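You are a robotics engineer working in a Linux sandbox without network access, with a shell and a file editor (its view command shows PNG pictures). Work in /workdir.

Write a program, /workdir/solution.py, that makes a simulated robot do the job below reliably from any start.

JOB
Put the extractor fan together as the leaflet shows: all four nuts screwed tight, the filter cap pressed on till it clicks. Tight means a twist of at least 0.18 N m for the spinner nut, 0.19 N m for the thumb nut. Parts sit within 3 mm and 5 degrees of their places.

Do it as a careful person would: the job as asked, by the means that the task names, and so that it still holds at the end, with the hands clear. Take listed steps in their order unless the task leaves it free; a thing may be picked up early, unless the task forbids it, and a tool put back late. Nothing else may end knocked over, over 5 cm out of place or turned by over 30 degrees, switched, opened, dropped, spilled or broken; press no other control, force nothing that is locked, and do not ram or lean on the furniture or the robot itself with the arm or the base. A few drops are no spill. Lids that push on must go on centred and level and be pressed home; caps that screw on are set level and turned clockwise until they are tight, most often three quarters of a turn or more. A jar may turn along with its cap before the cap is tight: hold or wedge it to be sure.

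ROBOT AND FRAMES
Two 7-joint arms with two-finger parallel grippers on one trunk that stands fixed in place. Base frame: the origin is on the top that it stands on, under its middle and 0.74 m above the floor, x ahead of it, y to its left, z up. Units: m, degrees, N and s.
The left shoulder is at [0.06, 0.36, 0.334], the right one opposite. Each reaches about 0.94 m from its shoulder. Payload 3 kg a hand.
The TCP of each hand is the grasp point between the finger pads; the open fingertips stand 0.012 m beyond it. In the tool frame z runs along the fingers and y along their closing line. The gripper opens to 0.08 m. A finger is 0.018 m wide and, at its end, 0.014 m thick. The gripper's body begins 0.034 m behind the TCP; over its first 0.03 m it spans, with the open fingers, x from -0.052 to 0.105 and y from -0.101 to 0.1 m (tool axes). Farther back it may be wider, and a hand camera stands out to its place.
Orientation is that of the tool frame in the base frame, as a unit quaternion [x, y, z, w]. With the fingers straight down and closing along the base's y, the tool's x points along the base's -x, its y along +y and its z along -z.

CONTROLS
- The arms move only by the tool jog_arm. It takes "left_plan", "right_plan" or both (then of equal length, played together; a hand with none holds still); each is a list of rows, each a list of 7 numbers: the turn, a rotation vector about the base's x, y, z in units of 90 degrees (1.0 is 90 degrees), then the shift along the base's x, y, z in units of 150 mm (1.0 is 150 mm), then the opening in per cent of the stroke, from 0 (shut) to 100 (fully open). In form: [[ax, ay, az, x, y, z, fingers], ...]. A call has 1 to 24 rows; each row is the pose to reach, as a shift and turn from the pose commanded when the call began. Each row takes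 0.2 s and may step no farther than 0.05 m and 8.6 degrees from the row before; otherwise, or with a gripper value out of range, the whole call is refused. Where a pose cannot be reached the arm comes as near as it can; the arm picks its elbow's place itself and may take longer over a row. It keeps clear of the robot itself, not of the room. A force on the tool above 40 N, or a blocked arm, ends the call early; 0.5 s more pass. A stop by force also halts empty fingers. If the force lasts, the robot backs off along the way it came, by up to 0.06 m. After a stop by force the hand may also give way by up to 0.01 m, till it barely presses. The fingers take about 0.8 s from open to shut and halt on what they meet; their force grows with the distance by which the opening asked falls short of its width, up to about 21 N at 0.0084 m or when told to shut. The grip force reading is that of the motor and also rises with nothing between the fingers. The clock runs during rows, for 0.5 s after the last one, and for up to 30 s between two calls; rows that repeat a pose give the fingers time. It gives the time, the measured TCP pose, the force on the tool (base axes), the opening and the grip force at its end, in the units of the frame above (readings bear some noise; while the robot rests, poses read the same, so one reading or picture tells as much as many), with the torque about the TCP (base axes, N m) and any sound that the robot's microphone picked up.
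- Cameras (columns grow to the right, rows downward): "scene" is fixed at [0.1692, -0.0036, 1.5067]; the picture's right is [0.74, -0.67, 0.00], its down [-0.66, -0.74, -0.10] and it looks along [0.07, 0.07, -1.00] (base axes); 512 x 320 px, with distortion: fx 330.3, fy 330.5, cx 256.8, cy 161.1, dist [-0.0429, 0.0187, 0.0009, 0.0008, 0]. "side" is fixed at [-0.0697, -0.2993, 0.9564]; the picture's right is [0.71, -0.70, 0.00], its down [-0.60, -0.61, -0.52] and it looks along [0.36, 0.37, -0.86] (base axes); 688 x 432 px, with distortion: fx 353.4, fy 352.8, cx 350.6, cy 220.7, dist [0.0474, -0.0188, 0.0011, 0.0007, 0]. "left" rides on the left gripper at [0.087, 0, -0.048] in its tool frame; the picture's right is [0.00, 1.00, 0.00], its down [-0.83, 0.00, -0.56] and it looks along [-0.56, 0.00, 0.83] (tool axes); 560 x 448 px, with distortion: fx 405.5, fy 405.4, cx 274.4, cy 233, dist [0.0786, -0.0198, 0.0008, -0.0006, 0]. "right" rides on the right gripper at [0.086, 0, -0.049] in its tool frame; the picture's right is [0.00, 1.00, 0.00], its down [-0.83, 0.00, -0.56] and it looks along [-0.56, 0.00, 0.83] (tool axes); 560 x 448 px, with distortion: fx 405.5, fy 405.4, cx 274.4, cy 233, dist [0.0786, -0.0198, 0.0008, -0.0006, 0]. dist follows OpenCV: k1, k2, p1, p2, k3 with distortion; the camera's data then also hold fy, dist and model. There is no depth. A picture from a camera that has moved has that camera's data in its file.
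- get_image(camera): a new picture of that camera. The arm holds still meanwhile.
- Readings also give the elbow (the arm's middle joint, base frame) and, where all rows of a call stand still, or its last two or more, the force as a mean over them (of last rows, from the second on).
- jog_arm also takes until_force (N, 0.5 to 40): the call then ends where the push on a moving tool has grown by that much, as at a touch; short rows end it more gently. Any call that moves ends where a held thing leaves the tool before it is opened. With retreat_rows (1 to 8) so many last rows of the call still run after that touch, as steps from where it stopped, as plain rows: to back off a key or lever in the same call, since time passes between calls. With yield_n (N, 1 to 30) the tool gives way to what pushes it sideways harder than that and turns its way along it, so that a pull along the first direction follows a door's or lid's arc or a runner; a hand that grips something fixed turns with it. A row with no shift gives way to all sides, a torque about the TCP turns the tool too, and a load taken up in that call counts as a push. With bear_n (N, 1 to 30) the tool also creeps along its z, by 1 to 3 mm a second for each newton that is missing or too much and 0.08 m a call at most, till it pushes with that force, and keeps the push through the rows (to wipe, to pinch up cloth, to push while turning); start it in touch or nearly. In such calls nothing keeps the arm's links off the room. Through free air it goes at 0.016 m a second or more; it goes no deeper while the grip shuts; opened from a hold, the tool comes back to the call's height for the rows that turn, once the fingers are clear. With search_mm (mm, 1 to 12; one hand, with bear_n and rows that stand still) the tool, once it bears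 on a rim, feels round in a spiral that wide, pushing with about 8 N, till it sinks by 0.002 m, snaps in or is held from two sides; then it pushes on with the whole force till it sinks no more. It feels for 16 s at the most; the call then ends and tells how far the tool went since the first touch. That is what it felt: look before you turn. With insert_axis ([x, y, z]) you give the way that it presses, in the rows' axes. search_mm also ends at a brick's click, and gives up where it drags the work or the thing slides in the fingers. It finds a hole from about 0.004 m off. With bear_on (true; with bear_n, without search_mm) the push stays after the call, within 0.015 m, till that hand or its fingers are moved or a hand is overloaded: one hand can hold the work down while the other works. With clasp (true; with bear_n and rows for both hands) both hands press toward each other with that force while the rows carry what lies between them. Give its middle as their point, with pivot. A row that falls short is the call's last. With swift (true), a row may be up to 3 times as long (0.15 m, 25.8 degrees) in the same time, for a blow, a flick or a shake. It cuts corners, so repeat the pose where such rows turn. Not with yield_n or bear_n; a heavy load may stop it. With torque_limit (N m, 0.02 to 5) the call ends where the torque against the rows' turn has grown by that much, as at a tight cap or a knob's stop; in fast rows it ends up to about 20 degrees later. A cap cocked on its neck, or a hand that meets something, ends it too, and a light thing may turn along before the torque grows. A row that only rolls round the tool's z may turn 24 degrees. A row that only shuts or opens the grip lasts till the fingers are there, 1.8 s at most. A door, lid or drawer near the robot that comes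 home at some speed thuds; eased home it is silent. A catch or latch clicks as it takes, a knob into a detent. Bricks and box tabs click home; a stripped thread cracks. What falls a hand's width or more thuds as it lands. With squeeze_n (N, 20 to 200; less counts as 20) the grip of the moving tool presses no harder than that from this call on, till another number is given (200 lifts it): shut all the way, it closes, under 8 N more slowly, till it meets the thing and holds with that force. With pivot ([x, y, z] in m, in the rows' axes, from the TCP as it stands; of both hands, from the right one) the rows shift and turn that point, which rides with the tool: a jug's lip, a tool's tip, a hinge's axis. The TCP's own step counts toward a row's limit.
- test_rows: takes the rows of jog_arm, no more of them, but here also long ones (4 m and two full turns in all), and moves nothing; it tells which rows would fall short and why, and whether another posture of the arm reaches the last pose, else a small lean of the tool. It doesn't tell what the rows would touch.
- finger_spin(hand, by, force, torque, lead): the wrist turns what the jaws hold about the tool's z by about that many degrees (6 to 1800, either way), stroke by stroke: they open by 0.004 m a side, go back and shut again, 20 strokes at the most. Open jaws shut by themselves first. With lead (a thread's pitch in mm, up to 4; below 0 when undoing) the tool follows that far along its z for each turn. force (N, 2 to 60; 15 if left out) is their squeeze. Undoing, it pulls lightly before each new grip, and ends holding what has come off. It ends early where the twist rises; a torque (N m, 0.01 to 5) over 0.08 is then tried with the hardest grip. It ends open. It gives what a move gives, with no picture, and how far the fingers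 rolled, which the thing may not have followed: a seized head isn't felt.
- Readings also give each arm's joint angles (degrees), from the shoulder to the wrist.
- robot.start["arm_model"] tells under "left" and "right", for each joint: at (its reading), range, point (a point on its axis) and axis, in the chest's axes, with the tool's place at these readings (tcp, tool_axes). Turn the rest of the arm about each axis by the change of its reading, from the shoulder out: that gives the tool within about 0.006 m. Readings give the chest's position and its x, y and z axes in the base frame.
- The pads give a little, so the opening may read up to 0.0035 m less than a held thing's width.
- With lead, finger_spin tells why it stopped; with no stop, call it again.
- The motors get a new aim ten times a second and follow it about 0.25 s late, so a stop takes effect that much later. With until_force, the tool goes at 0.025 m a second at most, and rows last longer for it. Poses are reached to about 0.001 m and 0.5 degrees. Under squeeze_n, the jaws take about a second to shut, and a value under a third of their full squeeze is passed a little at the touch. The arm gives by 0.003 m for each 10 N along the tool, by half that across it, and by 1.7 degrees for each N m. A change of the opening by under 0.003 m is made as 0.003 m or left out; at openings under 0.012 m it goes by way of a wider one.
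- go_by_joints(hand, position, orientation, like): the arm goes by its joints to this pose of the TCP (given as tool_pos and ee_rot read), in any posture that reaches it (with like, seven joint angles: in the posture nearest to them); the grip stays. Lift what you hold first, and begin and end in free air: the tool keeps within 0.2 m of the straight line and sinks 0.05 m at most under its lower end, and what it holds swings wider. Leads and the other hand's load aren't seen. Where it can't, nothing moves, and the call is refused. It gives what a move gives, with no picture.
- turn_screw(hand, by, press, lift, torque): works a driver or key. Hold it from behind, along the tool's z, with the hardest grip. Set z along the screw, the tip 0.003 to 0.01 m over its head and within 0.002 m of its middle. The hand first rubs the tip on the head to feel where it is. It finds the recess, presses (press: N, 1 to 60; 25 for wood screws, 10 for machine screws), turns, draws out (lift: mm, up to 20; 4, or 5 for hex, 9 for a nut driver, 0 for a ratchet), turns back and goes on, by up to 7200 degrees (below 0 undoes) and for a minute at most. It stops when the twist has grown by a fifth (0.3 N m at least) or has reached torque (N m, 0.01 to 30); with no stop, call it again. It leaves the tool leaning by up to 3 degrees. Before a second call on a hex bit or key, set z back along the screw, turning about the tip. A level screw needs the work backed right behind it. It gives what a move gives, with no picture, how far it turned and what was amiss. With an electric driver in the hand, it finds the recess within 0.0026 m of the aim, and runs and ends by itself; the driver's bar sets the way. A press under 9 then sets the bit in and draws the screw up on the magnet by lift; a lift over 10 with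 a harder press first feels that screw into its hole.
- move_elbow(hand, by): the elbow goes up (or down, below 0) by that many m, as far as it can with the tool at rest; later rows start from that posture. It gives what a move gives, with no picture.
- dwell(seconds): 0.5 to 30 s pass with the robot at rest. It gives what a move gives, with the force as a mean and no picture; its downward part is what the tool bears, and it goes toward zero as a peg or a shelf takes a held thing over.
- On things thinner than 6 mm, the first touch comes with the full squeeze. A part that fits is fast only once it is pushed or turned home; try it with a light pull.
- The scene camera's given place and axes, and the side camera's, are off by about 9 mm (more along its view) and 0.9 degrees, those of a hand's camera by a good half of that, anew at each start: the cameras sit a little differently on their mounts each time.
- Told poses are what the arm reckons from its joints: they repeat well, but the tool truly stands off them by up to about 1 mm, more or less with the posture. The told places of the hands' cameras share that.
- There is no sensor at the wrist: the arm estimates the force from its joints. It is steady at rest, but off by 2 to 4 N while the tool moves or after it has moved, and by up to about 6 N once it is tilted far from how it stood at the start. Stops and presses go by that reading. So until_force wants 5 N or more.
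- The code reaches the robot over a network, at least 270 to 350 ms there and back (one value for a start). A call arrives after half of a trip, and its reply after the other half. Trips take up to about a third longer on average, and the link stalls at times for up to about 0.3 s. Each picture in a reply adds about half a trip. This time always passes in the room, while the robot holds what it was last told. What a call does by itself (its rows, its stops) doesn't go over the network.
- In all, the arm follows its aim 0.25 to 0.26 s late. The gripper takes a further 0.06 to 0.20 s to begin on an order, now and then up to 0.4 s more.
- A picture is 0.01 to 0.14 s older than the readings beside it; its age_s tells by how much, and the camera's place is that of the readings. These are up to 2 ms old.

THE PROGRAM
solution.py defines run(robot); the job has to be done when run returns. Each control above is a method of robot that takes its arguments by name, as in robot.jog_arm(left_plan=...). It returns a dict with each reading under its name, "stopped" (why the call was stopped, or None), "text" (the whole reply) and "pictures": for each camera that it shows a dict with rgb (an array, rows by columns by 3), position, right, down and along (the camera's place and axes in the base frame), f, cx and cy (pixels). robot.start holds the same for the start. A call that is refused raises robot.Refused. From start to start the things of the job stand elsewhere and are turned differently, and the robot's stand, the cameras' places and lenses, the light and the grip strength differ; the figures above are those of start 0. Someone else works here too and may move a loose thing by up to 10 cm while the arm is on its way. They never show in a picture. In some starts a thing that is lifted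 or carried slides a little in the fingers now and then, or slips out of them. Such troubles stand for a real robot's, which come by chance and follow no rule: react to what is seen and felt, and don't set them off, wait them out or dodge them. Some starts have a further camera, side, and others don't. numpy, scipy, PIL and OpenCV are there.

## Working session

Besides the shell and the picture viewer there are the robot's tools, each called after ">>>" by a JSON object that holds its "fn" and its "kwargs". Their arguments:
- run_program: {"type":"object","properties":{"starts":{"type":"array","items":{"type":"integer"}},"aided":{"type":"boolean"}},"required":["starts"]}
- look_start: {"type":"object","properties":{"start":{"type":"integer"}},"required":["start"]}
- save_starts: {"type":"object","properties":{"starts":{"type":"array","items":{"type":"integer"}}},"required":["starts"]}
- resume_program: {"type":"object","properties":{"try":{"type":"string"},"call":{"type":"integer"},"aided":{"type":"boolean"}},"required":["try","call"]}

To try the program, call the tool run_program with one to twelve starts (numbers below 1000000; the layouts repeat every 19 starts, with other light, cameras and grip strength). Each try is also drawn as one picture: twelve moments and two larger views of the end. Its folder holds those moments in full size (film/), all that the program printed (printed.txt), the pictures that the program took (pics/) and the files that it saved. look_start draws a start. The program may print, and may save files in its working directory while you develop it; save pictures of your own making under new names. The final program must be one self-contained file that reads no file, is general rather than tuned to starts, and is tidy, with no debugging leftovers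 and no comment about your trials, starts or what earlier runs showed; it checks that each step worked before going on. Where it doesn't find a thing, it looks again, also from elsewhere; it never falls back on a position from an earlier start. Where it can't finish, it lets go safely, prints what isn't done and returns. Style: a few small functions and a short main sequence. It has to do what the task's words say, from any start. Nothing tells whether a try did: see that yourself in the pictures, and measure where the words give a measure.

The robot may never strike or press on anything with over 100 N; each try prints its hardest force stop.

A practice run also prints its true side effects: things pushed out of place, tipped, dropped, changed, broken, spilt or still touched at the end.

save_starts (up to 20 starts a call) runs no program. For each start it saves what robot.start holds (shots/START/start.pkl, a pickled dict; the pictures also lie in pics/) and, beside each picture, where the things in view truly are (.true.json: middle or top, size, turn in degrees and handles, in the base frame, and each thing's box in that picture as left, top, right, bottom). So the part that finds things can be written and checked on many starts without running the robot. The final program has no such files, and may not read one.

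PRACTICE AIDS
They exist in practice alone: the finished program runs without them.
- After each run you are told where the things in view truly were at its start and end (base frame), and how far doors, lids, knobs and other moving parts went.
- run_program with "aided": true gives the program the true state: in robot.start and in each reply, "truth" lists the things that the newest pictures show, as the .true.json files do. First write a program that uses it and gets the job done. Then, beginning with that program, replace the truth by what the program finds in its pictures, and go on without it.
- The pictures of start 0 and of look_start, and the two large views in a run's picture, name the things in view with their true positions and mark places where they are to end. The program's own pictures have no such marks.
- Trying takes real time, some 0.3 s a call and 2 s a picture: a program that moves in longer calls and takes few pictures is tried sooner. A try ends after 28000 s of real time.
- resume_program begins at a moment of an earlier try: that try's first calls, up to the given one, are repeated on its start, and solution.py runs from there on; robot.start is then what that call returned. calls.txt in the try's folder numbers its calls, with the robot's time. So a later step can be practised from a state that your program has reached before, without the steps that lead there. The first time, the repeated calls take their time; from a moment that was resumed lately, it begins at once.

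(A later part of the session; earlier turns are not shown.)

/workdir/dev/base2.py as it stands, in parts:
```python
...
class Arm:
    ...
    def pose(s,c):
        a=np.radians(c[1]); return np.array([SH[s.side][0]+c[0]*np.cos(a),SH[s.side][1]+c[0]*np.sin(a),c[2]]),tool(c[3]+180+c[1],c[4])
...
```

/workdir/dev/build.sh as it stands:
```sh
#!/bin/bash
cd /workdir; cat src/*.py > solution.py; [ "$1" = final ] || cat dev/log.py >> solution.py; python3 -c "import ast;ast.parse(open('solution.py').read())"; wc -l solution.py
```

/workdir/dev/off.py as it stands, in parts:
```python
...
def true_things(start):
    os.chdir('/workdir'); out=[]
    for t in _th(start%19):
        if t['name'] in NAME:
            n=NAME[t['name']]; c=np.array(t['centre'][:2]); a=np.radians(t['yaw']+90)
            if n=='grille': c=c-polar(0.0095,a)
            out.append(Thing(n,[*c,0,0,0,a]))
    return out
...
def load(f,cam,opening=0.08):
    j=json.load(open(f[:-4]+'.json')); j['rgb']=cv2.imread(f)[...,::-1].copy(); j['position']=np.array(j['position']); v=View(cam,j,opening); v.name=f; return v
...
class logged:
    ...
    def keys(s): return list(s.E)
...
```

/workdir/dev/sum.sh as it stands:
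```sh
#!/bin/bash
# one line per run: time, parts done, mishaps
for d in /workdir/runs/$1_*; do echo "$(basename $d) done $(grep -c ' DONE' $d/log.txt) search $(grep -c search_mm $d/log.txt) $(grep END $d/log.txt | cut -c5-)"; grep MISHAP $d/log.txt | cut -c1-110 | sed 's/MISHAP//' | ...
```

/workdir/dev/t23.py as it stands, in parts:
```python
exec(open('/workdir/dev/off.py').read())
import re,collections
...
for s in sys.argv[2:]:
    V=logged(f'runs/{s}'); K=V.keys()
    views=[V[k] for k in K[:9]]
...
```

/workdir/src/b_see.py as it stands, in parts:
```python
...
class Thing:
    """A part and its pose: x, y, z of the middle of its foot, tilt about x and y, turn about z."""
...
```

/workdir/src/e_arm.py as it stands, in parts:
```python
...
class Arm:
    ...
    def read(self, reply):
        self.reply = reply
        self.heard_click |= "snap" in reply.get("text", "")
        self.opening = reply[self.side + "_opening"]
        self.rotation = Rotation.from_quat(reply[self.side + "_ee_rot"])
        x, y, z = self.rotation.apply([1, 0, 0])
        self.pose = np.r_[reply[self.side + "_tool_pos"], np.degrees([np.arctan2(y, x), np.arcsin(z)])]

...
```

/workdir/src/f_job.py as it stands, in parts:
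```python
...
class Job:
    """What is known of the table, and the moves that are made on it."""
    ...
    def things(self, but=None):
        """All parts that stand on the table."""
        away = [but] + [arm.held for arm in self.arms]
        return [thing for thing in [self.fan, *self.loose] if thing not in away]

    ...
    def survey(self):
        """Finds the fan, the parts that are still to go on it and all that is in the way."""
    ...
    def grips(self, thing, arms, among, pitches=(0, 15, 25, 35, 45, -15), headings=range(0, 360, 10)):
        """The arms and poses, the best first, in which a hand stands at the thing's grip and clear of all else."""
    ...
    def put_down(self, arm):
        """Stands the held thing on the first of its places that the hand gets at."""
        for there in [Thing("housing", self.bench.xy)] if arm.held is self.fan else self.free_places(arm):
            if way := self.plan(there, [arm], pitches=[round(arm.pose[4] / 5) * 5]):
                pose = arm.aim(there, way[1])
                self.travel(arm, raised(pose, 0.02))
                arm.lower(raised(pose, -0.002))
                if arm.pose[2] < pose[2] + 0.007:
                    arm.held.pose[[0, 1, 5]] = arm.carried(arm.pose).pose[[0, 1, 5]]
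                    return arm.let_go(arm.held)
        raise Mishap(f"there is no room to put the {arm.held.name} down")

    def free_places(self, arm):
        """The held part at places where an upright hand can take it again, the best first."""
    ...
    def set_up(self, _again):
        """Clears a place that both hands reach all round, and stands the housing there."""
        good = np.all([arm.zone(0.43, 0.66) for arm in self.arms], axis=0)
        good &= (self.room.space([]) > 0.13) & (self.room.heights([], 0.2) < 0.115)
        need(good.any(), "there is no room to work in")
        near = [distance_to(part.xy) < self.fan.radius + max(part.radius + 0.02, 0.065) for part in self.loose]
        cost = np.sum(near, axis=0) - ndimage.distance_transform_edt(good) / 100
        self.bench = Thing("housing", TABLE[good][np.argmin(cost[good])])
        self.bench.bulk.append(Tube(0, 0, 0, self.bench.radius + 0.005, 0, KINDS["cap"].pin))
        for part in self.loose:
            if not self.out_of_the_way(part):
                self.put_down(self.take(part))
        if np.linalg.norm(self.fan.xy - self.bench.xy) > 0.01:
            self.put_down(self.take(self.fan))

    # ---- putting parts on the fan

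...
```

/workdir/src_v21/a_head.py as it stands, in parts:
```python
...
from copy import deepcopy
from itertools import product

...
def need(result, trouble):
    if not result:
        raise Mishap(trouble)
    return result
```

```bash
cd /workdir; python3 - <<'E'
def sub(f,a,b,n=1):
    s=open(f).read(); assert s.count(a)>=1,(f,a); open(f,'w').write(s.replace(a,b) if n==0 else s.replace(a,b,n))
F='src/f_job.py'
sub(F,'''        for there in [Thing("housing", self.bench.xy)] if arm.held is self.fan else self.free_places(arm):
''','''        for there in chain([Thing("housing", self.bench.xy)] * (arm.held is self.fan), self.free_places(arm)):
''')
sub(F,'''            self.put_down(self.take(self.fan))
''','''            self.put_down(self.take(self.fan))
        need(np.linalg.norm(self.fan.xy - self.bench.xy) < 0.02, "the housing did not get to its place")
''')
sub('src/a_head.py','import product','import chain, product')
E
cat > dev/t24.py <<'E'
exec(open('/workdir/dev/off.py').read())
import re,time
class Rb: start=pickle.load(open('/workdir/shots/0/start.pkl','rb'))
for s in sys.argv[1:]:
    V=logged(f'runs/{s}'); K=V.keys(); views=[V[k] for k in K[:9]]
    job=Job(Rb); job.look_round=lambda:views; job.calibrate_cameras=lambda v:None
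    t0=time.time(); job.survey()
    T=true_things(int(s.split('start')[1])); bad=[(t.name,t.xy.round(3)) for t in job.things() if min(np.linalg.norm(t.xy-u.xy) for u in T if u.name==t.name)>0.01]
    moved=[]
    class A: held=None
    def take(p): moved.append((p.name,[(a.side[0],int(q[4])) for a,q in job.grips(p,job.arms,job.things())[:1]])); return p
    def put(p):
        if p is job.fan: p.pose[:2]=job.bench.xy
    job.take,job.put_down=take,put
    job.set_up(False)
    print(s[-2:],len(job.loose),bad,'bench',job.bench.xy.round(3),[round(float(np.linalg.norm(a.base-job.bench.xy)),2) for a in job.arms],moved,'pitched',[(p.name,int(g[0][1][4]) if g else None) for p in job.loose if p.name not in [m[0] for m in moved] and (not (g:=job.grips(p,job.arms,job.things())) or g[0][1][4])],flush=True)
E
(python3 dev/t24.py 021_start{46,49,50,51,52,53} 019_start{42,43,44} & python3 dev/t24.py 021_start{54,55,56,57,59,60} 019_start{45,47,48}; wait) 2>&1 | tail -30
(python3 dev/t23.py a 021_start{46,49,50,51,52,53} 019_start{42,43,44} & python3 dev/t23.py b 021_start{54,55,56,57,59,60} 019_start{45,47,48}; wait) 2>&1 | tail; python3 - <<'E'
import pickle,collections,glob,numpy as np
R=sum((pickle.load(open(f,'rb')) for f in glob.glob('/workdir/tmp/t23_*.pkl')),[])
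out=collections.defaultdict(list)
for s,name,sc,k,xy,F in R: out[name,k].append((sc,s[-2:],xy,F))
for k in sorted(out):
    L=out[k]; print(k,len(L),'score',np.percentile([l[0] for l in L],[0,10,50,90,100]).round(2))
E
```

```text
46 11 [] bench [ 0.368 -0.018] [0.49, 0.46] [('thumb nut', [('r', 0)]), ('thumb nut', [('r', 0)]), ('housing', [('r', 0)])] pitched [('grille', 15)]
54 11 [] bench [0.356 0.   ] [0.47, 0.47] [('thumb nut', [('r', 0)]), ('thumb nut', [('l', 0)]), ('housing', [('r', 0)])] pitched [('grille', 15)]
49 11 [] bench [ 0.392 -0.05 ] [0.53, 0.45] [('filter', [('l', 0)]), ('thumb nut', [('l', 0)]), ('housing', [('r', 0)])] pitched [('grille', 15)]
55 11 [] bench [0.318 0.   ] [0.44, 0.44] [('filter', [('l', 0)]), ('thumb nut', [('l', 0)]), ('spinner nut', [('r', 0)]), ('housing', [('l', 35)])] pitched []
50 11 [] bench [ 0.428 -0.136] [0.62, 0.43] [('thumb nut', [('l', 0)]), ('spinner nut', [('r', 0)]), ('housing', [('r', 0)])] pitched [('grille', 15)]
56 11 [] bench [0.314 0.   ] [0.44, 0.44] [('thumb nut', [('r', 0)]), ('impeller', [('r', 0)]), ('thumb nut', [('r', 0)]), ('housing', [('r', 0)])] pitched [('grille', 15)]
51 11 [] bench [ 0.36  -0.006] [0.47, 0.46] [('thumb nut', [('r', 0)]), ('housing', [('r', 0)])] pitched [('grille', 25)]
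57 11 [] bench [ 0.382 -0.028] [0.5, 0.46] [('thumb nut', [('r', 0)]), ('housing', [('r', 0)])] pitched [('grille', 35)]
52 11 [] bench [ 0.402 -0.052] [0.54, 0.46] [('thumb nut', [('r', 0)]), ('thumb nut', [('r', 0)]), ('housing', [('r', 0)])] pitched [('grille', 25)]
59 11 [] bench [ 0.38  -0.022] [0.5, 0.47] [('housing', [('r', 0)])] pitched [('grille', 45), ('cap', 15)]
53 11 [] bench [ 0.398 -0.074] [0.55, 0.44] [('filter', [('l', 0)]), ('thumb nut', [('r', 0)]), ('thumb nut', [('r', 0)]), ('housing', [('r', 0)])] pitched [('grille', 15), ('sleeve', 15)]
60 11 [] bench [0.348 0.   ] [0.46, 0.46] [('thumb nut', [('l', 0)]), ('housing', [('r', 0)])] pitched [('grille', 25)]
42 11 [] bench [0.374 0.05 ] [0.44, 0.52] [('thumb nut', [('r', 0)]), ('thumb nut', [('l', 0)]), ('housing', [('r', 0)])] pitched [('sleeve', 35)]
45 11 [] bench [0.346 0.   ] [0.46, 0.46] [('thumb nut', [('r', 0)]), ('housing', [('r', 0)])] pitched [('grille', 35)]
43 11 [] bench [0.358 0.014] [0.46, 0.48] [('thumb nut', [('l', 0)]), ('thumb nut', [('l', 0)]), ('housing', [('l', 25)])] pitched []
47 11 [] bench [ 0.426 -0.102] [0.59, 0.45] [('filter', [('l', 0)]), ('thumb nut', [('l', 0)]), ('housing', [('r', 0)])] pitched []
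44 11 [] bench [ 0.374 -0.054] [0.52, 0.44] [('thumb nut', [('l', 0)]), ('spinner nut', [('r', 0)]), ('housing', [('r', 0)])] pitched []
48 11 [] bench [ 0.43 -0.13] [0.61, 0.44] [('spinner nut', [('r', 0)]), ('thumb nut', [('l', 0)]), ('housing', [('r', 0)])] pitched []
('cap', True) 18 score [0.67 0.67 0.74 0.81 0.84]
('sleeve', False) 1 score [0.25 0.25 0.25 0.25 0.25]
('sleeve', True) 54 score [0.57 0.64 0.75 0.8  0.83]
('spinner nut', False) 2 score [0.25 0.25 0.26 0.27 0.28]
('spinner nut', True) 18 score [0.32 0.41 0.58 0.74 0.76]
('thumb nut', False) 6 score [0.27 0.27 0.29 0.33 0.34]
('thumb nut', True) 54 score [0.48 0.58 0.64 0.71 0.77]
```

```bash
cd /workdir; bash dev/build.sh; python3 -m pyflakes solution.py 2>/dev/null | head
```

```text
1014 solution.py
```

>>> {"fn": "run_program", "kwargs": {"starts": [61,62,63,64,65,66,67,68,69,70,71,73], "aided": true}}

```text
start 61: the program ran to its end; ended at 1488 s after 429 calls; force stops 0; side effects: none; picture: runs/022_start61/film.png
truly, at the start (base frame, m): fan housing middle [0.305, 0.242, 0.042], turned -165.0 degrees; impeller middle [0.19, 0.01, 0.013], turned 170.0 degrees; rubber sleeve middle [0.402, 0.497, 0.01], turned 110.0 degrees; rubber sleeve middle [0.257, 0.442, 0.01], turned -88.0 degrees; rubber sleeve middle [0.433, 0.394, 0.01], turned 95.0 degrees; fan grille middle [0.238, 0.662, 0.015], turned -24.0 degrees; grease filter middle [0.18, -0.195, 0.009], turned 138.0 degrees; spinner nut middle [0.382, -0.196, 0.01], turned 89.0 degrees; thumb nut middle [0.307, -0.06, 0.008], turned -88.0 degrees; thumb nut middle [0.373, -0.015, 0.008], turned 42.0 degrees; thumb nut middle [0.314, -0.113, 0.008], turned 106.0 degrees; filter cap middle [0.52, 0.614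, 0.009], turned -139.0 degrees; leaflet middle [0.6, 0.122, 0.133], turned -85.0 degrees
truly, at the end (base frame, m): fan housing middle [0.365, 0.042, 0.042], turned -176.0 degrees; impeller middle [0.364, 0.042, 0.049], turned 170.0 degrees; rubber sleeve middle [0.287, 0.08, 0.056], turned 47.0 degrees; rubber sleeve middle [0.372, -0.046, 0.056], turned -147.0 degrees; rubber sleeve middle [0.438, 0.091, 0.056], turned 54.0 degrees; fan grille middle [0.373, 0.047, 0.081], turned -56.0 degrees; grease filter middle [0.366, 0.042, 0.079], turned 158.0 degrees; spinner nut middle [0.365, 0.042, 0.072], turned 129.0 degrees; thumb nut middle [0.438, 0.092, 0.079], turned -125.0 degrees; thumb nut middle [0.286, 0.08, 0.079], turned 47.0 degrees; thumb nut middle [0.372, -0.046, 0.079], turned 112.0 degrees; filter cap middle [0.365, 0.042, 0.097], turned 151.0 degrees; leaflet middle [0.624, -0.445, 0.133], turned -90.0 degrees
The fan is put together.

start 62: the program ran to its end; ended at 1670 s after 478 calls; force stops 0; side effects: none; picture: runs/022_start62/film.png
truly, at the start (base frame, m): fan housing middle [0.312, 0.417, 0.042], turned -87.0 degrees; impeller middle [0.173, 0.185, 0.013], turned 93.0 degrees; rubber sleeve middle [0.284, 0.174, 0.01], turned -16.0 degrees; rubber sleeve middle [0.525, 0.677, 0.01], turned -117.0 degrees; rubber sleeve middle [0.444, 0.358, 0.01], turned 45.0 degrees; fan grille middle [0.307, 0.656, 0.015], turned 151.0 degrees; grease filter middle [0.179, -0.042, 0.009], turned 72.0 degrees; spinner nut middle [0.496, -0.075, 0.01], turned 82.0 degrees; thumb nut middle [0.36, 0.09, 0.008], turned 12.0 degrees; thumb nut middle [0.463, -0.017, 0.008], turned 63.0 degrees; thumb nut middle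 [0.429, -0.142, 0.008], turned 54.0 degrees; filter cap middle [0.522, 0.588, 0.009], turned -115.0 degrees; leaflet middle [0.598, 0.282, 0.133], turned -88.0 degrees
truly, at the end (base frame, m): fan housing middle [0.374, 0.026, 0.042], turned 176.0 degrees; impeller middle [0.376, 0.027, 0.049], turned 55.0 degrees; rubber sleeve middle [0.368, -0.062, 0.056], turned -24.0 degrees; rubber sleeve middle [0.453, 0.065, 0.056], turned 162.0 degrees; rubber sleeve middle [0.301, 0.075, 0.056], turned -49.0 degrees; fan grille middle [0.367, 0.032, 0.081], turned 56.0 degrees; grease filter middle [0.375, 0.027, 0.079], turned -178.0 degrees; spinner nut middle [0.374, 0.026, 0.072], turned 132.0 degrees; thumb nut middle [0.453, 0.065, 0.079], turned -5.0 degrees; thumb nut middle [0.301, 0.075, 0.079], turned 71.0 degrees; thumb nut middle [0.368, -0.062, 0.079], turned 28.0 degrees; filter cap middle [0.375, 0.026, 0.097], turned -165.0 degrees; amber soap bottle middle [0.36, -0.45, 0.052], turned -94.0 degrees; leaflet middle [0.624, -0.345, 0.133], turned -90.0 degrees
Mishap: the thumb nut slipped out of the fingers
Mishap: the thumb nut is not seen in its place
The fan is put together.

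start 63: the program ran to its end; ended at 1822 s after 577 calls; force stops 0; side effects: none; picture: runs/022_start63/film.png
truly, at the start (base frame, m): fan housing middle [0.299, 0.337, 0.042], turned 177.0 degrees; impeller middle [0.162, 0.114, 0.013], turned 94.0 degrees; rubber sleeve middle [0.44, 0.232, 0.01], turned -136.0 degrees; rubber sleeve middle [0.415, 0.149, 0.01], turned -68.0 degrees; rubber sleeve middle [0.468, 0.323, 0.01], turned 113.0 degrees; fan grille middle [0.32, 0.566, 0.015], turned 92.0 degrees; grease filter middle [0.351, -0.241, 0.009], turned -115.0 degrees; spinner nut middle [0.456, -0.051, 0.01], turned -63.0 degrees; thumb nut middle [0.373, 0.067, 0.008], turned -94.0 degrees; thumb nut middle [0.211, -0.026, 0.008], turned 167.0 degrees; thumb nut middle [0.292, 0.123, 0.008], turned 102.0 degrees; filter cap middle [0.587, 0.556, 0.009], turned -110.0 degrees; leaflet middle [0.611, 0.159, 0.133], turned -93.0 degrees
truly, at the end (base frame, m): fan housing middle [0.356, -0.044, 0.042], turned 148.0 degrees; impeller middle [0.357, -0.042, 0.049], turned 65.0 degrees; rubber sleeve middle [0.31, -0.119, 0.056], turned -77.0 degrees; rubber sleeve middle [0.444, -0.047, 0.056], turned -103.0 degrees; rubber sleeve middle [0.315, 0.033, 0.056], turned 33.0 degrees; fan grille middle [0.352, -0.036, 0.081], turned 28.0 degrees; grease filter middle [0.356, -0.044, 0.079], turned 16.0 degrees; spinner nut middle [0.356, -0.044, 0.072], turned -110.0 degrees; thumb nut middle [0.31, -0.119, 0.079], turned -135.0 degrees; thumb nut middle [0.444, -0.047, 0.079], turned 107.0 degrees; thumb nut middle [0.315, 0.034, 0.079], turned 79.0 degrees; filter cap middle [0.356, -0.044, 0.098], turned -180.0 degrees
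Mishap: the cap is not seen in its place
Mishap: the cap is not seen in its place
Mishap: the cap is not seen in its place
Mishap: the cap is not seen in its place
Mishap: the cap is not seen in its place
Mishap: the cap is not seen in its place
Giving up. Not done: cap

start 64: the program ran to its end; ended at 1911 s after 589 calls; force stops 0; side effects: none; picture: runs/022_start64/film.png
truly, at the start (base frame, m): fan housing middle [0.203, 0.17, 0.042], turned -88.0 degrees; impeller middle [0.179, -0.091, 0.013], turned -41.0 degrees; rubber sleeve middle [0.43, 0.224, 0.01], turned 98.0 degrees; rubber sleeve middle [0.467, 0.283, 0.01], turned -150.0 degrees; rubber sleeve middle [0.428, 0.4, 0.01], turned -90.0 degrees; fan grille middle [0.243, 0.465, 0.015], turned -159.0 degrees; grease filter middle [0.272, -0.319, 0.009], turned -174.0 degrees; spinner nut middle [0.421, 0.169, 0.01], turned -141.0 degrees; thumb nut middle [0.362, -0.181, 0.008], turned 112.0 degrees; thumb nut middle [0.458, -0.173, 0.008], turned 128.0 degrees; thumb nut middle [0.484, -0.31, 0.008], turned -160.0 degrees; filter cap middle [0.526, 0.444, 0.009], turned -94.0 degrees; leaflet middle [0.605, 0.031, 0.133], turned -94.0 degrees; pot brush middle [0.335, -0.455, 0.041], turned 180.0 degrees; leaflet middle [0.623, -0.545, 0.133], turned -90.0 degrees
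truly, at the end (base frame, m): fan housing middle [0.34, 0.007, 0.042], turned -115.0 degrees; impeller middle [0.342, 0.006, 0.049], turned -49.0 degrees; rubber sleeve middle [0.421, -0.029, 0.056], turned 70.0 degrees; rubber sleeve middle [0.268, -0.044, 0.056], turned 161.0 degrees; rubber sleeve middle [0.332, 0.094, 0.056], turned -135.0 degrees; fan grille middle [0.333, 0.002, 0.081], turned 125.0 degrees; grease filter middle [0.341, 0.008, 0.079], turned -155.0 degrees; spinner nut middle [0.34, 0.007, 0.072], turned -127.0 degrees; thumb nut middle [0.42, -0.03, 0.079], turned 141.0 degrees; thumb nut middle [0.269, -0.044, 0.079], turned 164.0 degrees; thumb nut middle [0.332, 0.095, 0.079], turned -69.0 degrees; filter cap middle [0.34, 0.007, 0.098], turned -154.0 degrees
Mishap: the grille slipped out of the fingers
Mishap: the cap is not seen in its place
Mishap: the cap is not seen in its place
Mishap: the cap is not seen in its place
Mishap: the cap is not seen in its place
Mishap: the cap is not seen in its place
Mishap: the cap is not seen in its place
Giving up. Not done: cap

start 65: the program ran to its end; ended at 367 s after 161 calls; force stops 0; side effects: none; picture: runs/022_start65/film.png
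truly, at the start (base frame, m): fan housing middle [0.361, 0.308, 0.042], turned -94.0 degrees; impeller middle [0.147, 0.095, 0.013], turned -174.0 degrees; rubber sleeve middle [0.461, 0.621, 0.01], turned -90.0 degrees; rubber sleeve middle [0.505, 0.644, 0.01], turned 45.0 degrees; rubber sleeve middle [0.421, 0.451, 0.01], turned -17.0 degrees; fan grille middle [0.11, 0.639, 0.015], turned 151.0 degrees; grease filter middle [0.188, -0.116, 0.009], turned 99.0 degrees; spinner nut middle [0.181, 0.28, 0.01], turned 48.0 degrees; thumb nut middle [0.342, 0.02, 0.008], turned 91.0 degrees; thumb nut middle [0.345, 0.144, 0.008], turned -113.0 degrees; thumb nut middle [0.467, 0.045, 0.008], turned -109.0 degrees; filter cap middle [0.384, 0.637, 0.009], turned -97.0 degrees; leaflet middle [0.614, 0.246, 0.133], turned -90.0 degrees
truly, at the end (base frame, m): fan housing middle [0.37, -0.021, 0.042], turned -115.0 degrees; impeller middle [0.37, -0.019, 0.049], turned 101.0 degrees; rubber sleeve middle [0.461, 0.621, 0.01], turned -90.0 degrees; rubber sleeve middle [0.505, 0.644, 0.01], turned 45.0 degrees; rubber sleeve middle [0.421, 0.451, 0.01], turned -17.0 degrees; fan grille middle [0.11, 0.639, 0.015], turned 151.0 degrees; grease filter middle [0.188, -0.116, 0.009], turned 99.0 degrees; spinner nut middle [0.181, 0.28, 0.01], turned 48.0 degrees; thumb nut middle [0.286, 0.115, 0.008], turned 112.0 degrees; thumb nut middle [0.345, 0.144, 0.008], turned -113.0 degrees; thumb nut middle [0.268, 0.168, 0.008], turned -68.0 degrees; filter cap middle [0.384, 0.637, 0.009], turned -97.0 degrees
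Mishap: the thumb nut is not where it was
Mishap: the right arm did not get through: None
Mishap: the right arm did not get through: None
Mishap: the right arm did not get through: None
Mishap: the right arm did not get through: None
Mishap: the right arm did not get through: None
Mishap: the right arm did not get through: None
Giving up. Not done: spinner nut, sleeve, sleeve, sleeve, grille, thumb nut, thumb nut, thumb nut, filter, cap

start 66: the program ran to its end; ended at 1549 s after 468 calls; force stops 0; side effects: none; picture: runs/022_start66/film.png
truly, at the start (base frame, m): fan housing middle [0.288, 0.33, 0.042], turned 3.0 degrees; impeller middle [0.175, 0.108, 0.013], turned 10.0 degrees; rubber sleeve middle [0.396, 0.121, 0.01], turned 127.0 degrees; rubber sleeve middle [0.438, 0.285, 0.01], turned 77.0 degrees; rubber sleeve middle [0.437, 0.186, 0.01], turned -138.0 degrees; fan grille middle [0.303, 0.648, 0.015], turned -169.0 degrees; grease filter middle [0.327, -0.189, 0.009], turned 159.0 degrees; spinner nut middle [0.463, 0.112, 0.01], turned -59.0 degrees; thumb nut middle [0.434, -0.007, 0.008], turned 74.0 degrees; thumb nut middle [0.307, 0.123, 0.008], turned 13.0 degrees; thumb nut middle [0.305, 0.04, 0.008], turned 28.0 degrees; filter cap middle [0.472, 0.58, 0.009], turned -97.0 degrees; leaflet middle [0.614, 0.243, 0.133], turned -93.0 degrees
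truly, at the end (base frame, m): fan housing middle [0.417, -0.096, 0.042], turned -32.0 degrees; impeller middle [0.418, -0.097, 0.049], turned -45.0 degrees; rubber sleeve middle [0.458, -0.174, 0.056], turned 88.0 degrees; rubber sleeve middle [0.464, -0.021, 0.056], turned -6.0 degrees; rubber sleeve middle [0.329, -0.093, 0.056], turned -106.0 degrees; fan grille middle [0.408, -0.095, 0.081], turned 88.0 degrees; grease filter middle [0.418, -0.096, 0.079], turned 170.0 degrees; spinner nut middle [0.417, -0.096, 0.072], turned 6.0 degrees; thumb nut middle [0.458, -0.174, 0.079], turned 13.0 degrees; thumb nut middle [0.464, -0.021, 0.079], turned -3.0 degrees; thumb nut middle [0.329, -0.092, 0.079], turned -21.0 degrees; filter cap middle [0.417, -0.095, 0.097], turned -177.0 degrees; leaflet middle [0.624, -0.445, 0.133], turned -90.0 degrees
Mishap: the cap slipped out of the fingers
The fan is put together.

start 67: the program ran to its end; ended at 671 s after 260 calls; force stops 0; side effects: none; picture: runs/022_start67/film.png
truly, at the start (base frame, m): fan housing middle [0.261, 0.313, 0.042], turned -74.0 degrees; impeller middle [0.218, 0.041, 0.013], turned 79.0 degrees; rubber sleeve middle [0.389, 0.12, 0.01], turned 162.0 degrees; rubber sleeve middle [0.244, 0.15, 0.01], turned -68.0 degrees; rubber sleeve middle [0.408, 0.321, 0.01], turned -177.0 degrees; fan grille middle [0.5, 0.636, 0.015], turned -122.0 degrees; grease filter middle [0.098, -0.159, 0.009], turned -75.0 degrees; spinner nut middle [0.487, -0.004, 0.01], turned -21.0 degrees; thumb nut middle [0.451, 0.196, 0.008], turned 28.0 degrees; thumb nut middle [0.368, 0.021, 0.008], turned 158.0 degrees; thumb nut middle [0.275, -0.253, 0.008], turned 175.0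 degrees; filter cap middle [0.466, 0.336, 0.009], turned -82.0 degrees; leaflet middle [0.619, 0.182, 0.133], turned -89.0 degrees
truly, at the end (base frame, m): fan housing middle [0.43, -0.13, 0.042], turned -113.0 degrees; impeller middle [0.324, -0.012, 0.033], turned 55.0 degrees; rubber sleeve middle [0.389, 0.12, 0.01], turned 162.0 degrees; rubber sleeve middle [0.244, 0.15, 0.01], turned -68.0 degrees; rubber sleeve middle [0.408, 0.321, 0.01], turned -177.0 degrees; fan grille middle [0.5, 0.636, 0.015], turned -122.0 degrees; grease filter middle [0.098, -0.159, 0.009], turned -75.0 degrees; spinner nut middle [0.316, 0.133, 0.01], turned -110.0 degrees; thumb nut middle [0.451, 0.196, 0.008], turned 28.0 degrees; thumb nut middle [0.368, 0.02, 0.008], turned 158.0 degrees; thumb nut middle [0.251, -0.183, 0.008], turned 156.0 degrees; filter cap middle [0.466, 0.336, 0.009], turned -82.0 degrees; leaflet middle [0.624, -0.445, 0.133], turned -90.0 degrees
Mishap: the impeller slipped out of the fingers
Mishap: the impeller is not where it was
Mishap: the impeller is not where it was
Mishap: the impeller is not where it was
Mishap: the impeller is not where it was
Mishap: the impeller is not where it was
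Giving up. Not done: impeller, spinner nut, sleeve, sleeve, sleeve, grille, thumb nut, thumb nut, thumb nut, filter, cap

start 68: the program ran to its end; ended at 1206 s after 421 calls; force stops 0; side effects: none; picture: runs/022_start68/film.png
truly, at the start (base frame, m): fan housing middle [0.321, 0.29, 0.042], turned 98.0 degrees; impeller middle [0.245, 0.084, 0.013], turned 176.0 degrees; rubber sleeve middle [0.361, 0.706, 0.01], turned 79.0 degrees; rubber sleeve middle [0.426, 0.584, 0.01], turned -19.0 degrees; rubber sleeve middle [0.394, 0.751, 0.01], turned -92.0 degrees; fan grille middle [0.265, 0.555, 0.015], turned 105.0 degrees; grease filter middle [0.344, -0.133, 0.009], turned -93.0 degrees; spinner nut middle [0.101, 0.079, 0.01], turned 27.0 degrees; thumb nut middle [0.498, -0.004, 0.008], turned -93.0 degrees; thumb nut middle [0.463, 0.097, 0.008], turned 134.0 degrees; thumb nut middle [0.586, -0.003, 0.008], turned 31.0 degrees; filter cap middle [0.542, 0.689, 0.009], turned -127.0 degrees; leaflet middle [0.618, 0.351, 0.133], turned -88.0 degrees; leaflet middle [0.624, -0.345, 0.133], turned -90.0 degrees; pot brush middle [0.335, -0.255, 0.041], turned 180.0 degrees
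truly, at the end (base frame, m): fan housing middle [0.389, -0.055, 0.042], turned 68.0 degrees; impeller middle [0.387, -0.055, 0.049], turned -172.0 degrees; rubber sleeve middle [0.459, 0.406, 0.009], turned 106.0 degrees; rubber sleeve middle [0.401, -0.142, 0.056], turned -99.0 degrees; rubber sleeve middle [0.394, 0.751, 0.01], turned -92.0 degrees; fan grille middle [0.265, 0.555, 0.015], turned 105.0 degrees; grease filter middle [0.165, -0.132, 0.008], turned -103.0 degrees; spinner nut middle [0.389, -0.055, 0.072], turned -109.0 degrees; thumb nut middle [0.382, 0.131, 0.008], turned -13.0 degrees; thumb nut middle [0.463, 0.097, 0.008], turned 134.0 degrees; thumb nut middle [0.586, -0.003, 0.008], turned 31.0 degrees; filter cap middle [0.542, 0.689, 0.009], turned -127.0 degrees; amber soap bottle middle [0.36, -0.45, 0.052], turned -94.0 degrees; leaflet middle [0.624, -0.345, 0.133], turned -90.0 degrees
Mishap: the thumb nut is not where it was
Mishap: the thumb nut slipped out of the fingers
Mishap: the thumb nut slipped out of the fingers
Mishap: the sleeve slipped out of the fingers
Mishap: the sleeve is not where it was
Mishap: the sleeve is not where it was
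Mishap: the sleeve is not where it was
Mishap: the sleeve is not where it was
Mishap: the sleeve is not where it was
Giving up. Not done: sleeve, sleeve, grille, thumb nut, thumb nut, thumb nut, filter, cap

start 69: the program ran to its end; ended at 1838 s after 566 calls; force stops 0; side effects: none; picture: runs/022_start69/film.png
truly, at the start (base frame, m): fan housing middle [0.293, 0.339, 0.042], turned -93.0 degrees; impeller middle [0.123, 0.117, 0.013], turned -176.0 degrees; rubber sleeve middle [0.473, 0.319, 0.01], turned -54.0 degrees; rubber sleeve middle [0.299, 0.186, 0.01], turned -3.0 degrees; rubber sleeve middle [0.447, 0.513, 0.01], turned 104.0 degrees; fan grille middle [0.226, 0.615, 0.015], turned 53.0 degrees; grease filter middle [0.181, -0.096, 0.009], turned 20.0 degrees; spinner nut middle [0.46, -0.106, 0.01], turned -14.0 degrees; thumb nut middle [0.421, 0.175, 0.008], turned 164.0 degrees; thumb nut middle [0.286, 0.076, 0.008], turned 169.0 degrees; thumb nut middle [0.472, 0.021, 0.008], turned 172.0 degrees; filter cap middle [0.456, 0.635, 0.009], turned -116.0 degrees; leaflet middle [0.618, 0.169, 0.133], turned -90.0 degrees
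truly, at the end (base frame, m): fan housing middle [0.425, -0.136, 0.042], turned -131.0 degrees; impeller middle [0.426, -0.134, 0.049], turned 52.0 degrees; rubber sleeve middle [0.342, -0.165, 0.056], turned -127.0 degrees; rubber sleeve middle [0.491, -0.193, 0.056], turned -101.0 degrees; rubber sleeve middle [0.441, -0.049, 0.056], turned 41.0 degrees; fan grille middle [0.432, -0.141, 0.081], turned -131.0 degrees; grease filter middle [0.425, -0.135, 0.079], turned 41.0 degrees; spinner nut middle [0.425, -0.136, 0.072], turned -46.0 degrees; thumb nut middle [0.441, -0.049, 0.079], turned 136.0 degrees; thumb nut middle [0.342, -0.165, 0.079], turned 140.0 degrees; thumb nut middle [0.491, -0.193, 0.079], turned 105.0 degrees; filter cap middle [0.425, -0.136, 0.098], turned 162.0 degrees; leaflet middle [0.624, -0.445, 0.133], turned -90.0 degrees
Mishap: the sleeve slipped out of the fingers
Mishap: the sleeve is not where it was
Mishap: the thumb nut is not seen in its place
Mishap: the cap is not seen in its place
The fan is put together.

start 70: the program ran to its end; ended at 1645 s after 507 calls; force stops 0; side effects: none; picture: runs/022_start70/film.png
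truly, at the start (base frame, m): fan housing middle [0.262, 0.315, 0.042], turned -20.0 degrees; impeller middle [0.173, 0.05, 0.013], turned 131.0 degrees; rubber sleeve middle [0.409, 0.537, 0.01], turned -71.0 degrees; rubber sleeve middle [0.496, 0.195, 0.01], turned -25.0 degrees; rubber sleeve middle [0.37, 0.648, 0.01], turned 178.0 degrees; fan grille middle [0.148, 0.595, 0.015], turned 46.0 degrees; grease filter middle [0.149, -0.226, 0.009], turned -91.0 degrees; spinner nut middle [0.467, -0.132, 0.01], turned 127.0 degrees; thumb nut middle [0.433, 0.209, 0.008], turned -84.0 degrees; thumb nut middle [0.458, -0.039, 0.008], turned 20.0 degrees; thumb nut middle [0.449, 0.131, 0.008], turned 78.0 degrees; filter cap middle [0.459, 0.317, 0.009], turned -67.0 degrees; leaflet middle [0.626, 0.188, 0.133], turned -91.0 degrees; pot brush middle [0.335, -0.355, 0.041], turned -180.0 degrees; leaflet middle [0.624, -0.445, 0.133], turned -90.0 degrees
truly, at the end (base frame, m): fan housing middle [0.357, -0.009, 0.042], turned -42.0 degrees; impeller middle [0.356, -0.008, 0.049], turned 131.0 degrees; rubber sleeve middle [0.271, 0.009, 0.056], turned -162.0 degrees; rubber sleeve middle [0.384, -0.093, 0.056], turned 64.0 degrees; rubber sleeve middle [0.416, 0.056, 0.056], turned -82.0 degrees; fan grille middle [0.36, -0.018, 0.081], turned -162.0 degrees; grease filter middle [0.358, -0.009, 0.079], turned -66.0 degrees; spinner nut middle [0.357, -0.009, 0.072], turned 70.0 degrees; thumb nut middle [0.416, 0.056, 0.079], turned -94.0 degrees; thumb nut middle [0.271, 0.009, 0.079], turned 27.0 degrees; thumb nut middle [0.384, -0.093, 0.079], turned 72.0 degrees; filter cap middle [0.357, -0.009, 0.097], turned -146.0 degrees; leaflet middle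 [0.624, -0.445, 0.133], turned -90.0 degrees
Mishap: the impeller is not where it was
Mishap: the sleeve slipped out of the fingers
The fan is put together.

start 71: the program ran to its end; ended at 1181 s after 426 calls; force stops 0; side effects: none; picture: runs/022_start71/film.png
truly, at the start (base frame, m): fan housing middle [0.258, 0.191, 0.042], turned 95.0 degrees; impeller middle [0.205, -0.031, 0.013], turned -14.0 degrees; rubber sleeve middle [0.472, 0.258, 0.01], turned 68.0 degrees; rubber sleeve middle [0.477, 0.333, 0.01], turned 156.0 degrees; rubber sleeve middle [0.479, 0.654, 0.01], turned -81.0 degrees; fan grille middle [0.263, 0.483, 0.015], turned 107.0 degrees; grease filter middle [0.344, -0.23, 0.009], turned 178.0 degrees; spinner nut middle [0.405, 0.111, 0.01], turned -106.0 degrees; thumb nut middle [0.379, 0.034, 0.008], turned -103.0 degrees; thumb nut middle [0.228, -0.235, 0.008], turned -8.0 degrees; thumb nut middle [0.367, -0.099, 0.008], turned -71.0 degrees; filter cap middle [0.456, 0.57, 0.009], turned -58.0 degrees; leaflet middle [0.624, 0.247, 0.133], turned -89.0 degrees; leaflet middle [0.624, -0.445, 0.133], turned -90.0 degrees
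truly, at the end (base frame, m): fan housing middle [0.398, -0.047, 0.042], turned 64.0 degrees; impeller middle [0.399, -0.048, 0.049], turned -65.0 degrees; rubber sleeve middle [0.472, -0.01, 0.055], turned 90.0 degrees; rubber sleeve middle [0.404, -0.135, 0.056], turned 67.0 degrees; rubber sleeve middle [0.319, -0.008, 0.056], turned -167.0 degrees; fan grille middle [0.263, 0.483, 0.015], turned 107.0 degrees; grease filter middle [0.344, -0.23, 0.009], turned 178.0 degrees; spinner nut middle [0.398, -0.047, 0.072], turned -137.0 degrees; thumb nut middle [0.286, 0.056, 0.008], turned -133.0 degrees; thumb nut middle [0.228, -0.235, 0.008], turned -8.0 degrees; thumb nut middle [0.579, -0.104, 0.008], turned -102.0 degrees; filter cap middle [0.456, 0.57, 0.009], turned -58.0 degrees; leaflet middle [0.624, -0.445, 0.133], turned -90.0 degrees
Mishap: the spinner nut is not where it was
Mishap: the sleeve slipped out of the fingers
Mishap: the sleeve is not seen in its place
Mishap: no sleeve is in sight and in reach
Mishap: no sleeve is in sight and in reach
Mishap: no sleeve is in sight and in reach
Mishap: no sleeve is in sight and in reach
Mishap: no sleeve is in sight and in reach
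Giving up. Not done: sleeve, grille, thumb nut, thumb nut, thumb nut, filter, cap

start 73: the program ran to its end; ended at 1459 s after 429 calls; force stops 0; side effects: none; picture: runs/022_start73/film.png
truly, at the start (base frame, m): fan housing middle [0.265, 0.311, 0.042], turned -75.0 degrees; impeller middle [0.175, 0.061, 0.013], turned 93.0 degrees; rubber sleeve middle [0.434, 0.361, 0.01], turned -66.0 degrees; rubber sleeve middle [0.426, 0.415, 0.01], turned 172.0 degrees; rubber sleeve middle [0.37, 0.626, 0.01], turned -5.0 degrees; fan grille middle [0.209, 0.579, 0.015], turned 174.0 degrees; grease filter middle [0.238, -0.181, 0.009], turned 159.0 degrees; spinner nut middle [0.445, 0.199, 0.01], turned -177.0 degrees; thumb nut middle [0.364, 0.086, 0.008], turned -141.0 degrees; thumb nut middle [0.433, -0.225, 0.008], turned -177.0 degrees; thumb nut middle [0.378, -0.068, 0.008], turned -32.0 degrees; filter cap middle [0.451, 0.482, 0.009], turned -76.0 degrees; leaflet middle [0.61, 0.239, 0.133], turned -89.0 degrees
truly, at the end (base frame, m): fan housing middle [0.35, -0.002, 0.042], turned -94.0 degrees; impeller middle [0.35, 0.0, 0.049], turned 93.0 degrees; rubber sleeve middle [0.438, -0.008, 0.056], turned -108.0 degrees; rubber sleeve middle [0.301, -0.074, 0.056], turned 102.0 degrees; rubber sleeve middle [0.312, 0.077, 0.056], turned -84.0 degrees; fan grille middle [0.346, 0.007, 0.081], turned 26.0 degrees; grease filter middle [0.351, -0.002, 0.079], turned 139.0 degrees; spinner nut middle [0.35, -0.002, 0.072], turned -106.0 degrees; thumb nut middle [0.438, -0.008, 0.079], turned -135.0 degrees; thumb nut middle [0.312, 0.078, 0.079], turned -133.0 degrees; thumb nut middle [0.301, -0.074, 0.079],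 turned -105.0 degrees; filter cap middle [0.351, -0.001, 0.098], turned -147.0 degrees; leaflet middle [0.624, -0.445, 0.133], turned -90.0 degrees
The fan is put together.
```

```bash
cd /workdir; bash dev/sum.sh 022 12; grep -H "INSPECT cap" runs/022_*/log.txt | sed 's/runs.022_start//;s/log.txt//' | cut -c1-100; grep -H "snap" runs/022_*/log.txt | sed 's/runs.022_start//;s/log.txt//;s/  */ /g;s/q \[[^]]*\]//' | cut -c1-150
```

```text
022_start61 done 11 search 3  1487.5 END real 2726 cpu 159
022_start62 done 11 search 5  1669.7 END real 2991 cpu 203
  66  177.0  the thumb nut slipped out of the fingers
 397 1398.7  the thumb nut is not seen in its place
022_start63 done 10 search 4  1822.0 END real 3139 cpu 238
 415 1434.5  the cap is not seen in its place
 576 1816.0  too many mishaps in one step
022_start64 done 10 search 4  1910.7 END real 3451 cpu 333
 208  577.9  the grille slipped out of the fingers
 426 1501.9  the cap is not seen in its place
 588 1905.5  too many mishaps in one step
022_start65 done 1 search 0   367.0 END real 753 cpu 111
  59  166.6  the thumb nut is not where it was
 155  359.4  the right arm did not get through: None
 160  365.9  too many mishaps in one step
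 161  367.0  the right arm did not get through: None
022_start66 done 11 search 3  1549.2 END real 2853 cpu 153
 412 1422.0  the cap slipped out of the fingers
022_start67 done 0 search 0   671.0 END real 1235 cpu 282
 114  277.4  the impeller slipped out of the fingers
 144  354.0  the impeller is not where it was
 259  664.5  too many mishaps in one step
022_start68 done 3 search 1  1205.9 END real 1875 cpu 413
  75  194.1  the thumb nut is not where it was
 106  281.6  the thumb nut slipped out of the fingers
 276  799.9  the sleeve slipped out of the fingers
 306  880.0  the sleeve is not where it was
 420 1201.5  too many mishaps in one step
022_start69 done 11 search 2  1837.3 END real 3168 cpu 228
 180  553.2  the sleeve slipped out of the fingers
 232  679.0  the sleeve is not where it was
 448 1491.8  the thumb nut is not seen in its place
 532 1755.4  the cap is not seen in its place
022_start70 done 11 search 7  1644.9 END real 2972 cpu 181
  91  221.1  the impeller is not where it was
 228  653.9  the sleeve slipped out of the fingers
022_start71 done 4 search 1  1180.9 END real 1897 cpu 346
 122  266.4  the spinner nut is not where it was
 205  575.8  the sleeve slipped out of the fingers
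 304  798.6  the sleeve is not seen in its place
 329  873.6  no sleeve is in sight and in reach
 425 1172.2  too many mishaps in one step
022_start73 done 11 search 1  1458.3 END real 2772 cpu 124
61/: 420 1467.3 INSPECT cap 2.1 0.52  err [ 0.8 -1. ] dz 0.5 tilt 0
61/: 428 1481.3 INSPECT cap 2.1 0.53  err [ 0.9 -0.8] dz 0.5 tilt 0
62/: 469 1650.2 INSPECT cap 1.1 0.58  err [0.4 0.8] dz 0.5 tilt 0
62/: 477 1664.1 INSPECT cap 1.5 0.55  err [0.3 1. ] dz 0.5 tilt 0
63/: 407 1420.9 INSPECT cap 3.0 0.65  err [-0.5 -0.2] dz 1.5 tilt 0
63/: 415 1434.5 INSPECT cap 3.1 0.75  err [-0.7 -0.5] dz 1.5 tilt 0
63/: 439 1496.7 INSPECT cap 3.0 0.74  err [-0.4 -0.2] dz 1.5 tilt 0
63/: 447 1511.8 INSPECT cap 3.2 0.71  err [-0.7 -0.2] dz 1.5 tilt 0
63/: 471 1572.9 INSPECT cap 2.9 0.74  err [-0.4 -0.3] dz 1.5 tilt 0
63/: 480 1589.2 INSPECT cap 3.1 0.73  err [-0.7 -0.3] dz 1.5 tilt 0
63/: 504 1651.5 INSPECT cap 2.9 0.8  err [-0.4 -0.2] dz 1.5 tilt 0
63/: 512 1666.2 INSPECT cap 3.1 0.8  err [-0.4 -0.3] dz 1.5 tilt 0
63/: 536 1726.0 INSPECT cap 3.0 0.78  err [-0.4 -0.3] dz 1.5 tilt 0
63/: 544 1740.8 INSPECT cap 3.2 0.78  err [-0.7 -0.4] dz 1.5 tilt 0
63/: 568 1800.9 INSPECT cap 2.9 0.77  err [-0.4 -0.2] dz 1.5 tilt 0
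63/: 576 1816.0 INSPECT cap 3.1 0.78  err [-0.6 -0.2] dz 1.5 tilt 0
64/: 418 1487.7 INSPECT cap 3.7 0.89  err [0.4 1.5] dz 1.5 tilt 0
64/: 426 1501.9 INSPECT cap 3.9 0.76  err [0.4 1.4] dz 1.5 tilt 0
64/: 450 1562.7 INSPECT cap 3.5 0.24  err [1.8 1.2] dz 1.5 tilt 0
64/: 459 1585.7 INSPECT cap 3.2 0.29  err [1.5 1.2] dz 1.5 tilt 0
64/: 483 1643.1 INSPECT cap 3.4 0.25  err [1.7 1.2] dz 1.5 tilt 0
64/: 491 1663.6 INSPECT cap 3.2 0.3  err [1.7 0.9] dz 1.5 tilt 0
64/: 515 1722.5 INSPECT cap 3.4 0.25  err [2.  1.2] dz 1.5 tilt 0
64/: 523 1742.9 INSPECT cap 3.4 0.3  err [1.8 1.3] dz 1.5 tilt 0
64/: 547 1801.7 INSPECT cap 3.2 0.25  err [2. 1.] dz 1.5 tilt 0
64/: 556 1823.8 INSPECT cap 3.3 0.28  err [1.5 1.3] dz 1.5 tilt 0
64/: 580 1884.7 INSPECT cap 3.7 0.25  err [2. 1.] dz 1.5 tilt 0
64/: 588 1905.5 INSPECT cap 3.3 0.3  err [1.6 1.2] dz 1.5 tilt 0
66/: 436 1478.9 INSPECT cap None 0.15  err [ -88.6 -626.7] dz -87.5 tilt 0
66/: 457 1525.2 INSPECT cap 0.3 0.51  err [ 0.7 -0.2] dz 0.5 tilt 0
66/: 465 1539.7 INSPECT cap 0.5 0.54  err [ 0.7 -0.2] dz 0.5 tilt 0
69/: 524 1740.8 INSPECT cap 2.8 0.82  err [0.5 1. ] dz 1.5 tilt 0
69/: 532 1755.4 INSPECT cap 3.2 0.89  err [0.5 0.9] dz 1.5 tilt 0
69/: 557 1817.5 INSPECT cap 2.3 0.3  err [1.1 1.3] dz 1.5 tilt 0
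69/: 565 1832.4 INSPECT cap 2.2 0.42  err [1.1 1.1] dz 1.5 tilt 0
70/: 497 1622.2 INSPECT cap 0.8 0.75  err [ 0.2 -0.3] dz 0.5 tilt 0
70/: 505 1636.9 INSPECT cap 0.9 0.76  err [ 0.5 -0.2] dz 0.5 tilt 0
73/: 420 1438.6 INSPECT cap 2.7 0.6  err [ 0.4 -0.1] dz 1.5 tilt 0
73/: 428 1452.8 INSPECT cap 2.5 0.55  err [-0.5 -1.1] dz 1.5 tilt 0
61/: 415 1460.8 l jog_ {'bear_n': 7, 'search_mm': 4} [0.3654 0.0411 0.1033] w 0.049 F [0.6, -0.8, 1.6]  ['the left tool went since the first touch: [-
62/: 466 1647.4 l jog_ {'until_force': 8} [0.3753 0.0272 0.1039] w 0.0488 F [1.0, 1.4, -2.4]  ['heard: snap', 'stopped in row 11 (left hand): the forc
63/: 410 1427.7 l jog_ {'until_force': 8} [ 0.3554 -0.0441 0.1194] w 0.0 F [-1.6, -1.4, 1.3]  ['heard: snap', 'stopped in row 12 (left hand): the forc
64/: 421 1494.7 l jog_ {'until_force': 8} [0.3399 0.0079 0.1192] w 0.0 F [1.2, 0.3, 0.5]  ['heard: snap', 'stopped in row 13 (left hand): the force on
66/: 453 1520.0 l jog_ {'until_force': 8} [ 0.4179 -0.095 0.1045] w 0.0486 F [-0.2, 1.6, -8.0]  ['heard: snap', 'stopped in row 11 (left hand): the fo
69/: 527 1748.3 l jog_ {'until_force': 8} [ 0.4255 -0.1348 0.1189] w 0.0 F [0.5, -1.1, 1.0]  ['heard: snap', 'stopped in row 13 (left hand): the force
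70/: 492 1600.4 l jog_ {'until_force': 8} [ 0.3623 -0.0132 0.1065] w 0.0489 F [0.0, -1.6, -2.3]  ['heard: snap', 'stopped in row 11 (left hand): the f
73/: 423 1446.0 l jog_ {'until_force': 8} [ 0.35 -0.0017 0.119 ] w 0.0 F [-0.1, -1.1, 4.3]  ['heard: snap', 'stopped in row 14 (left hand): the force 
```

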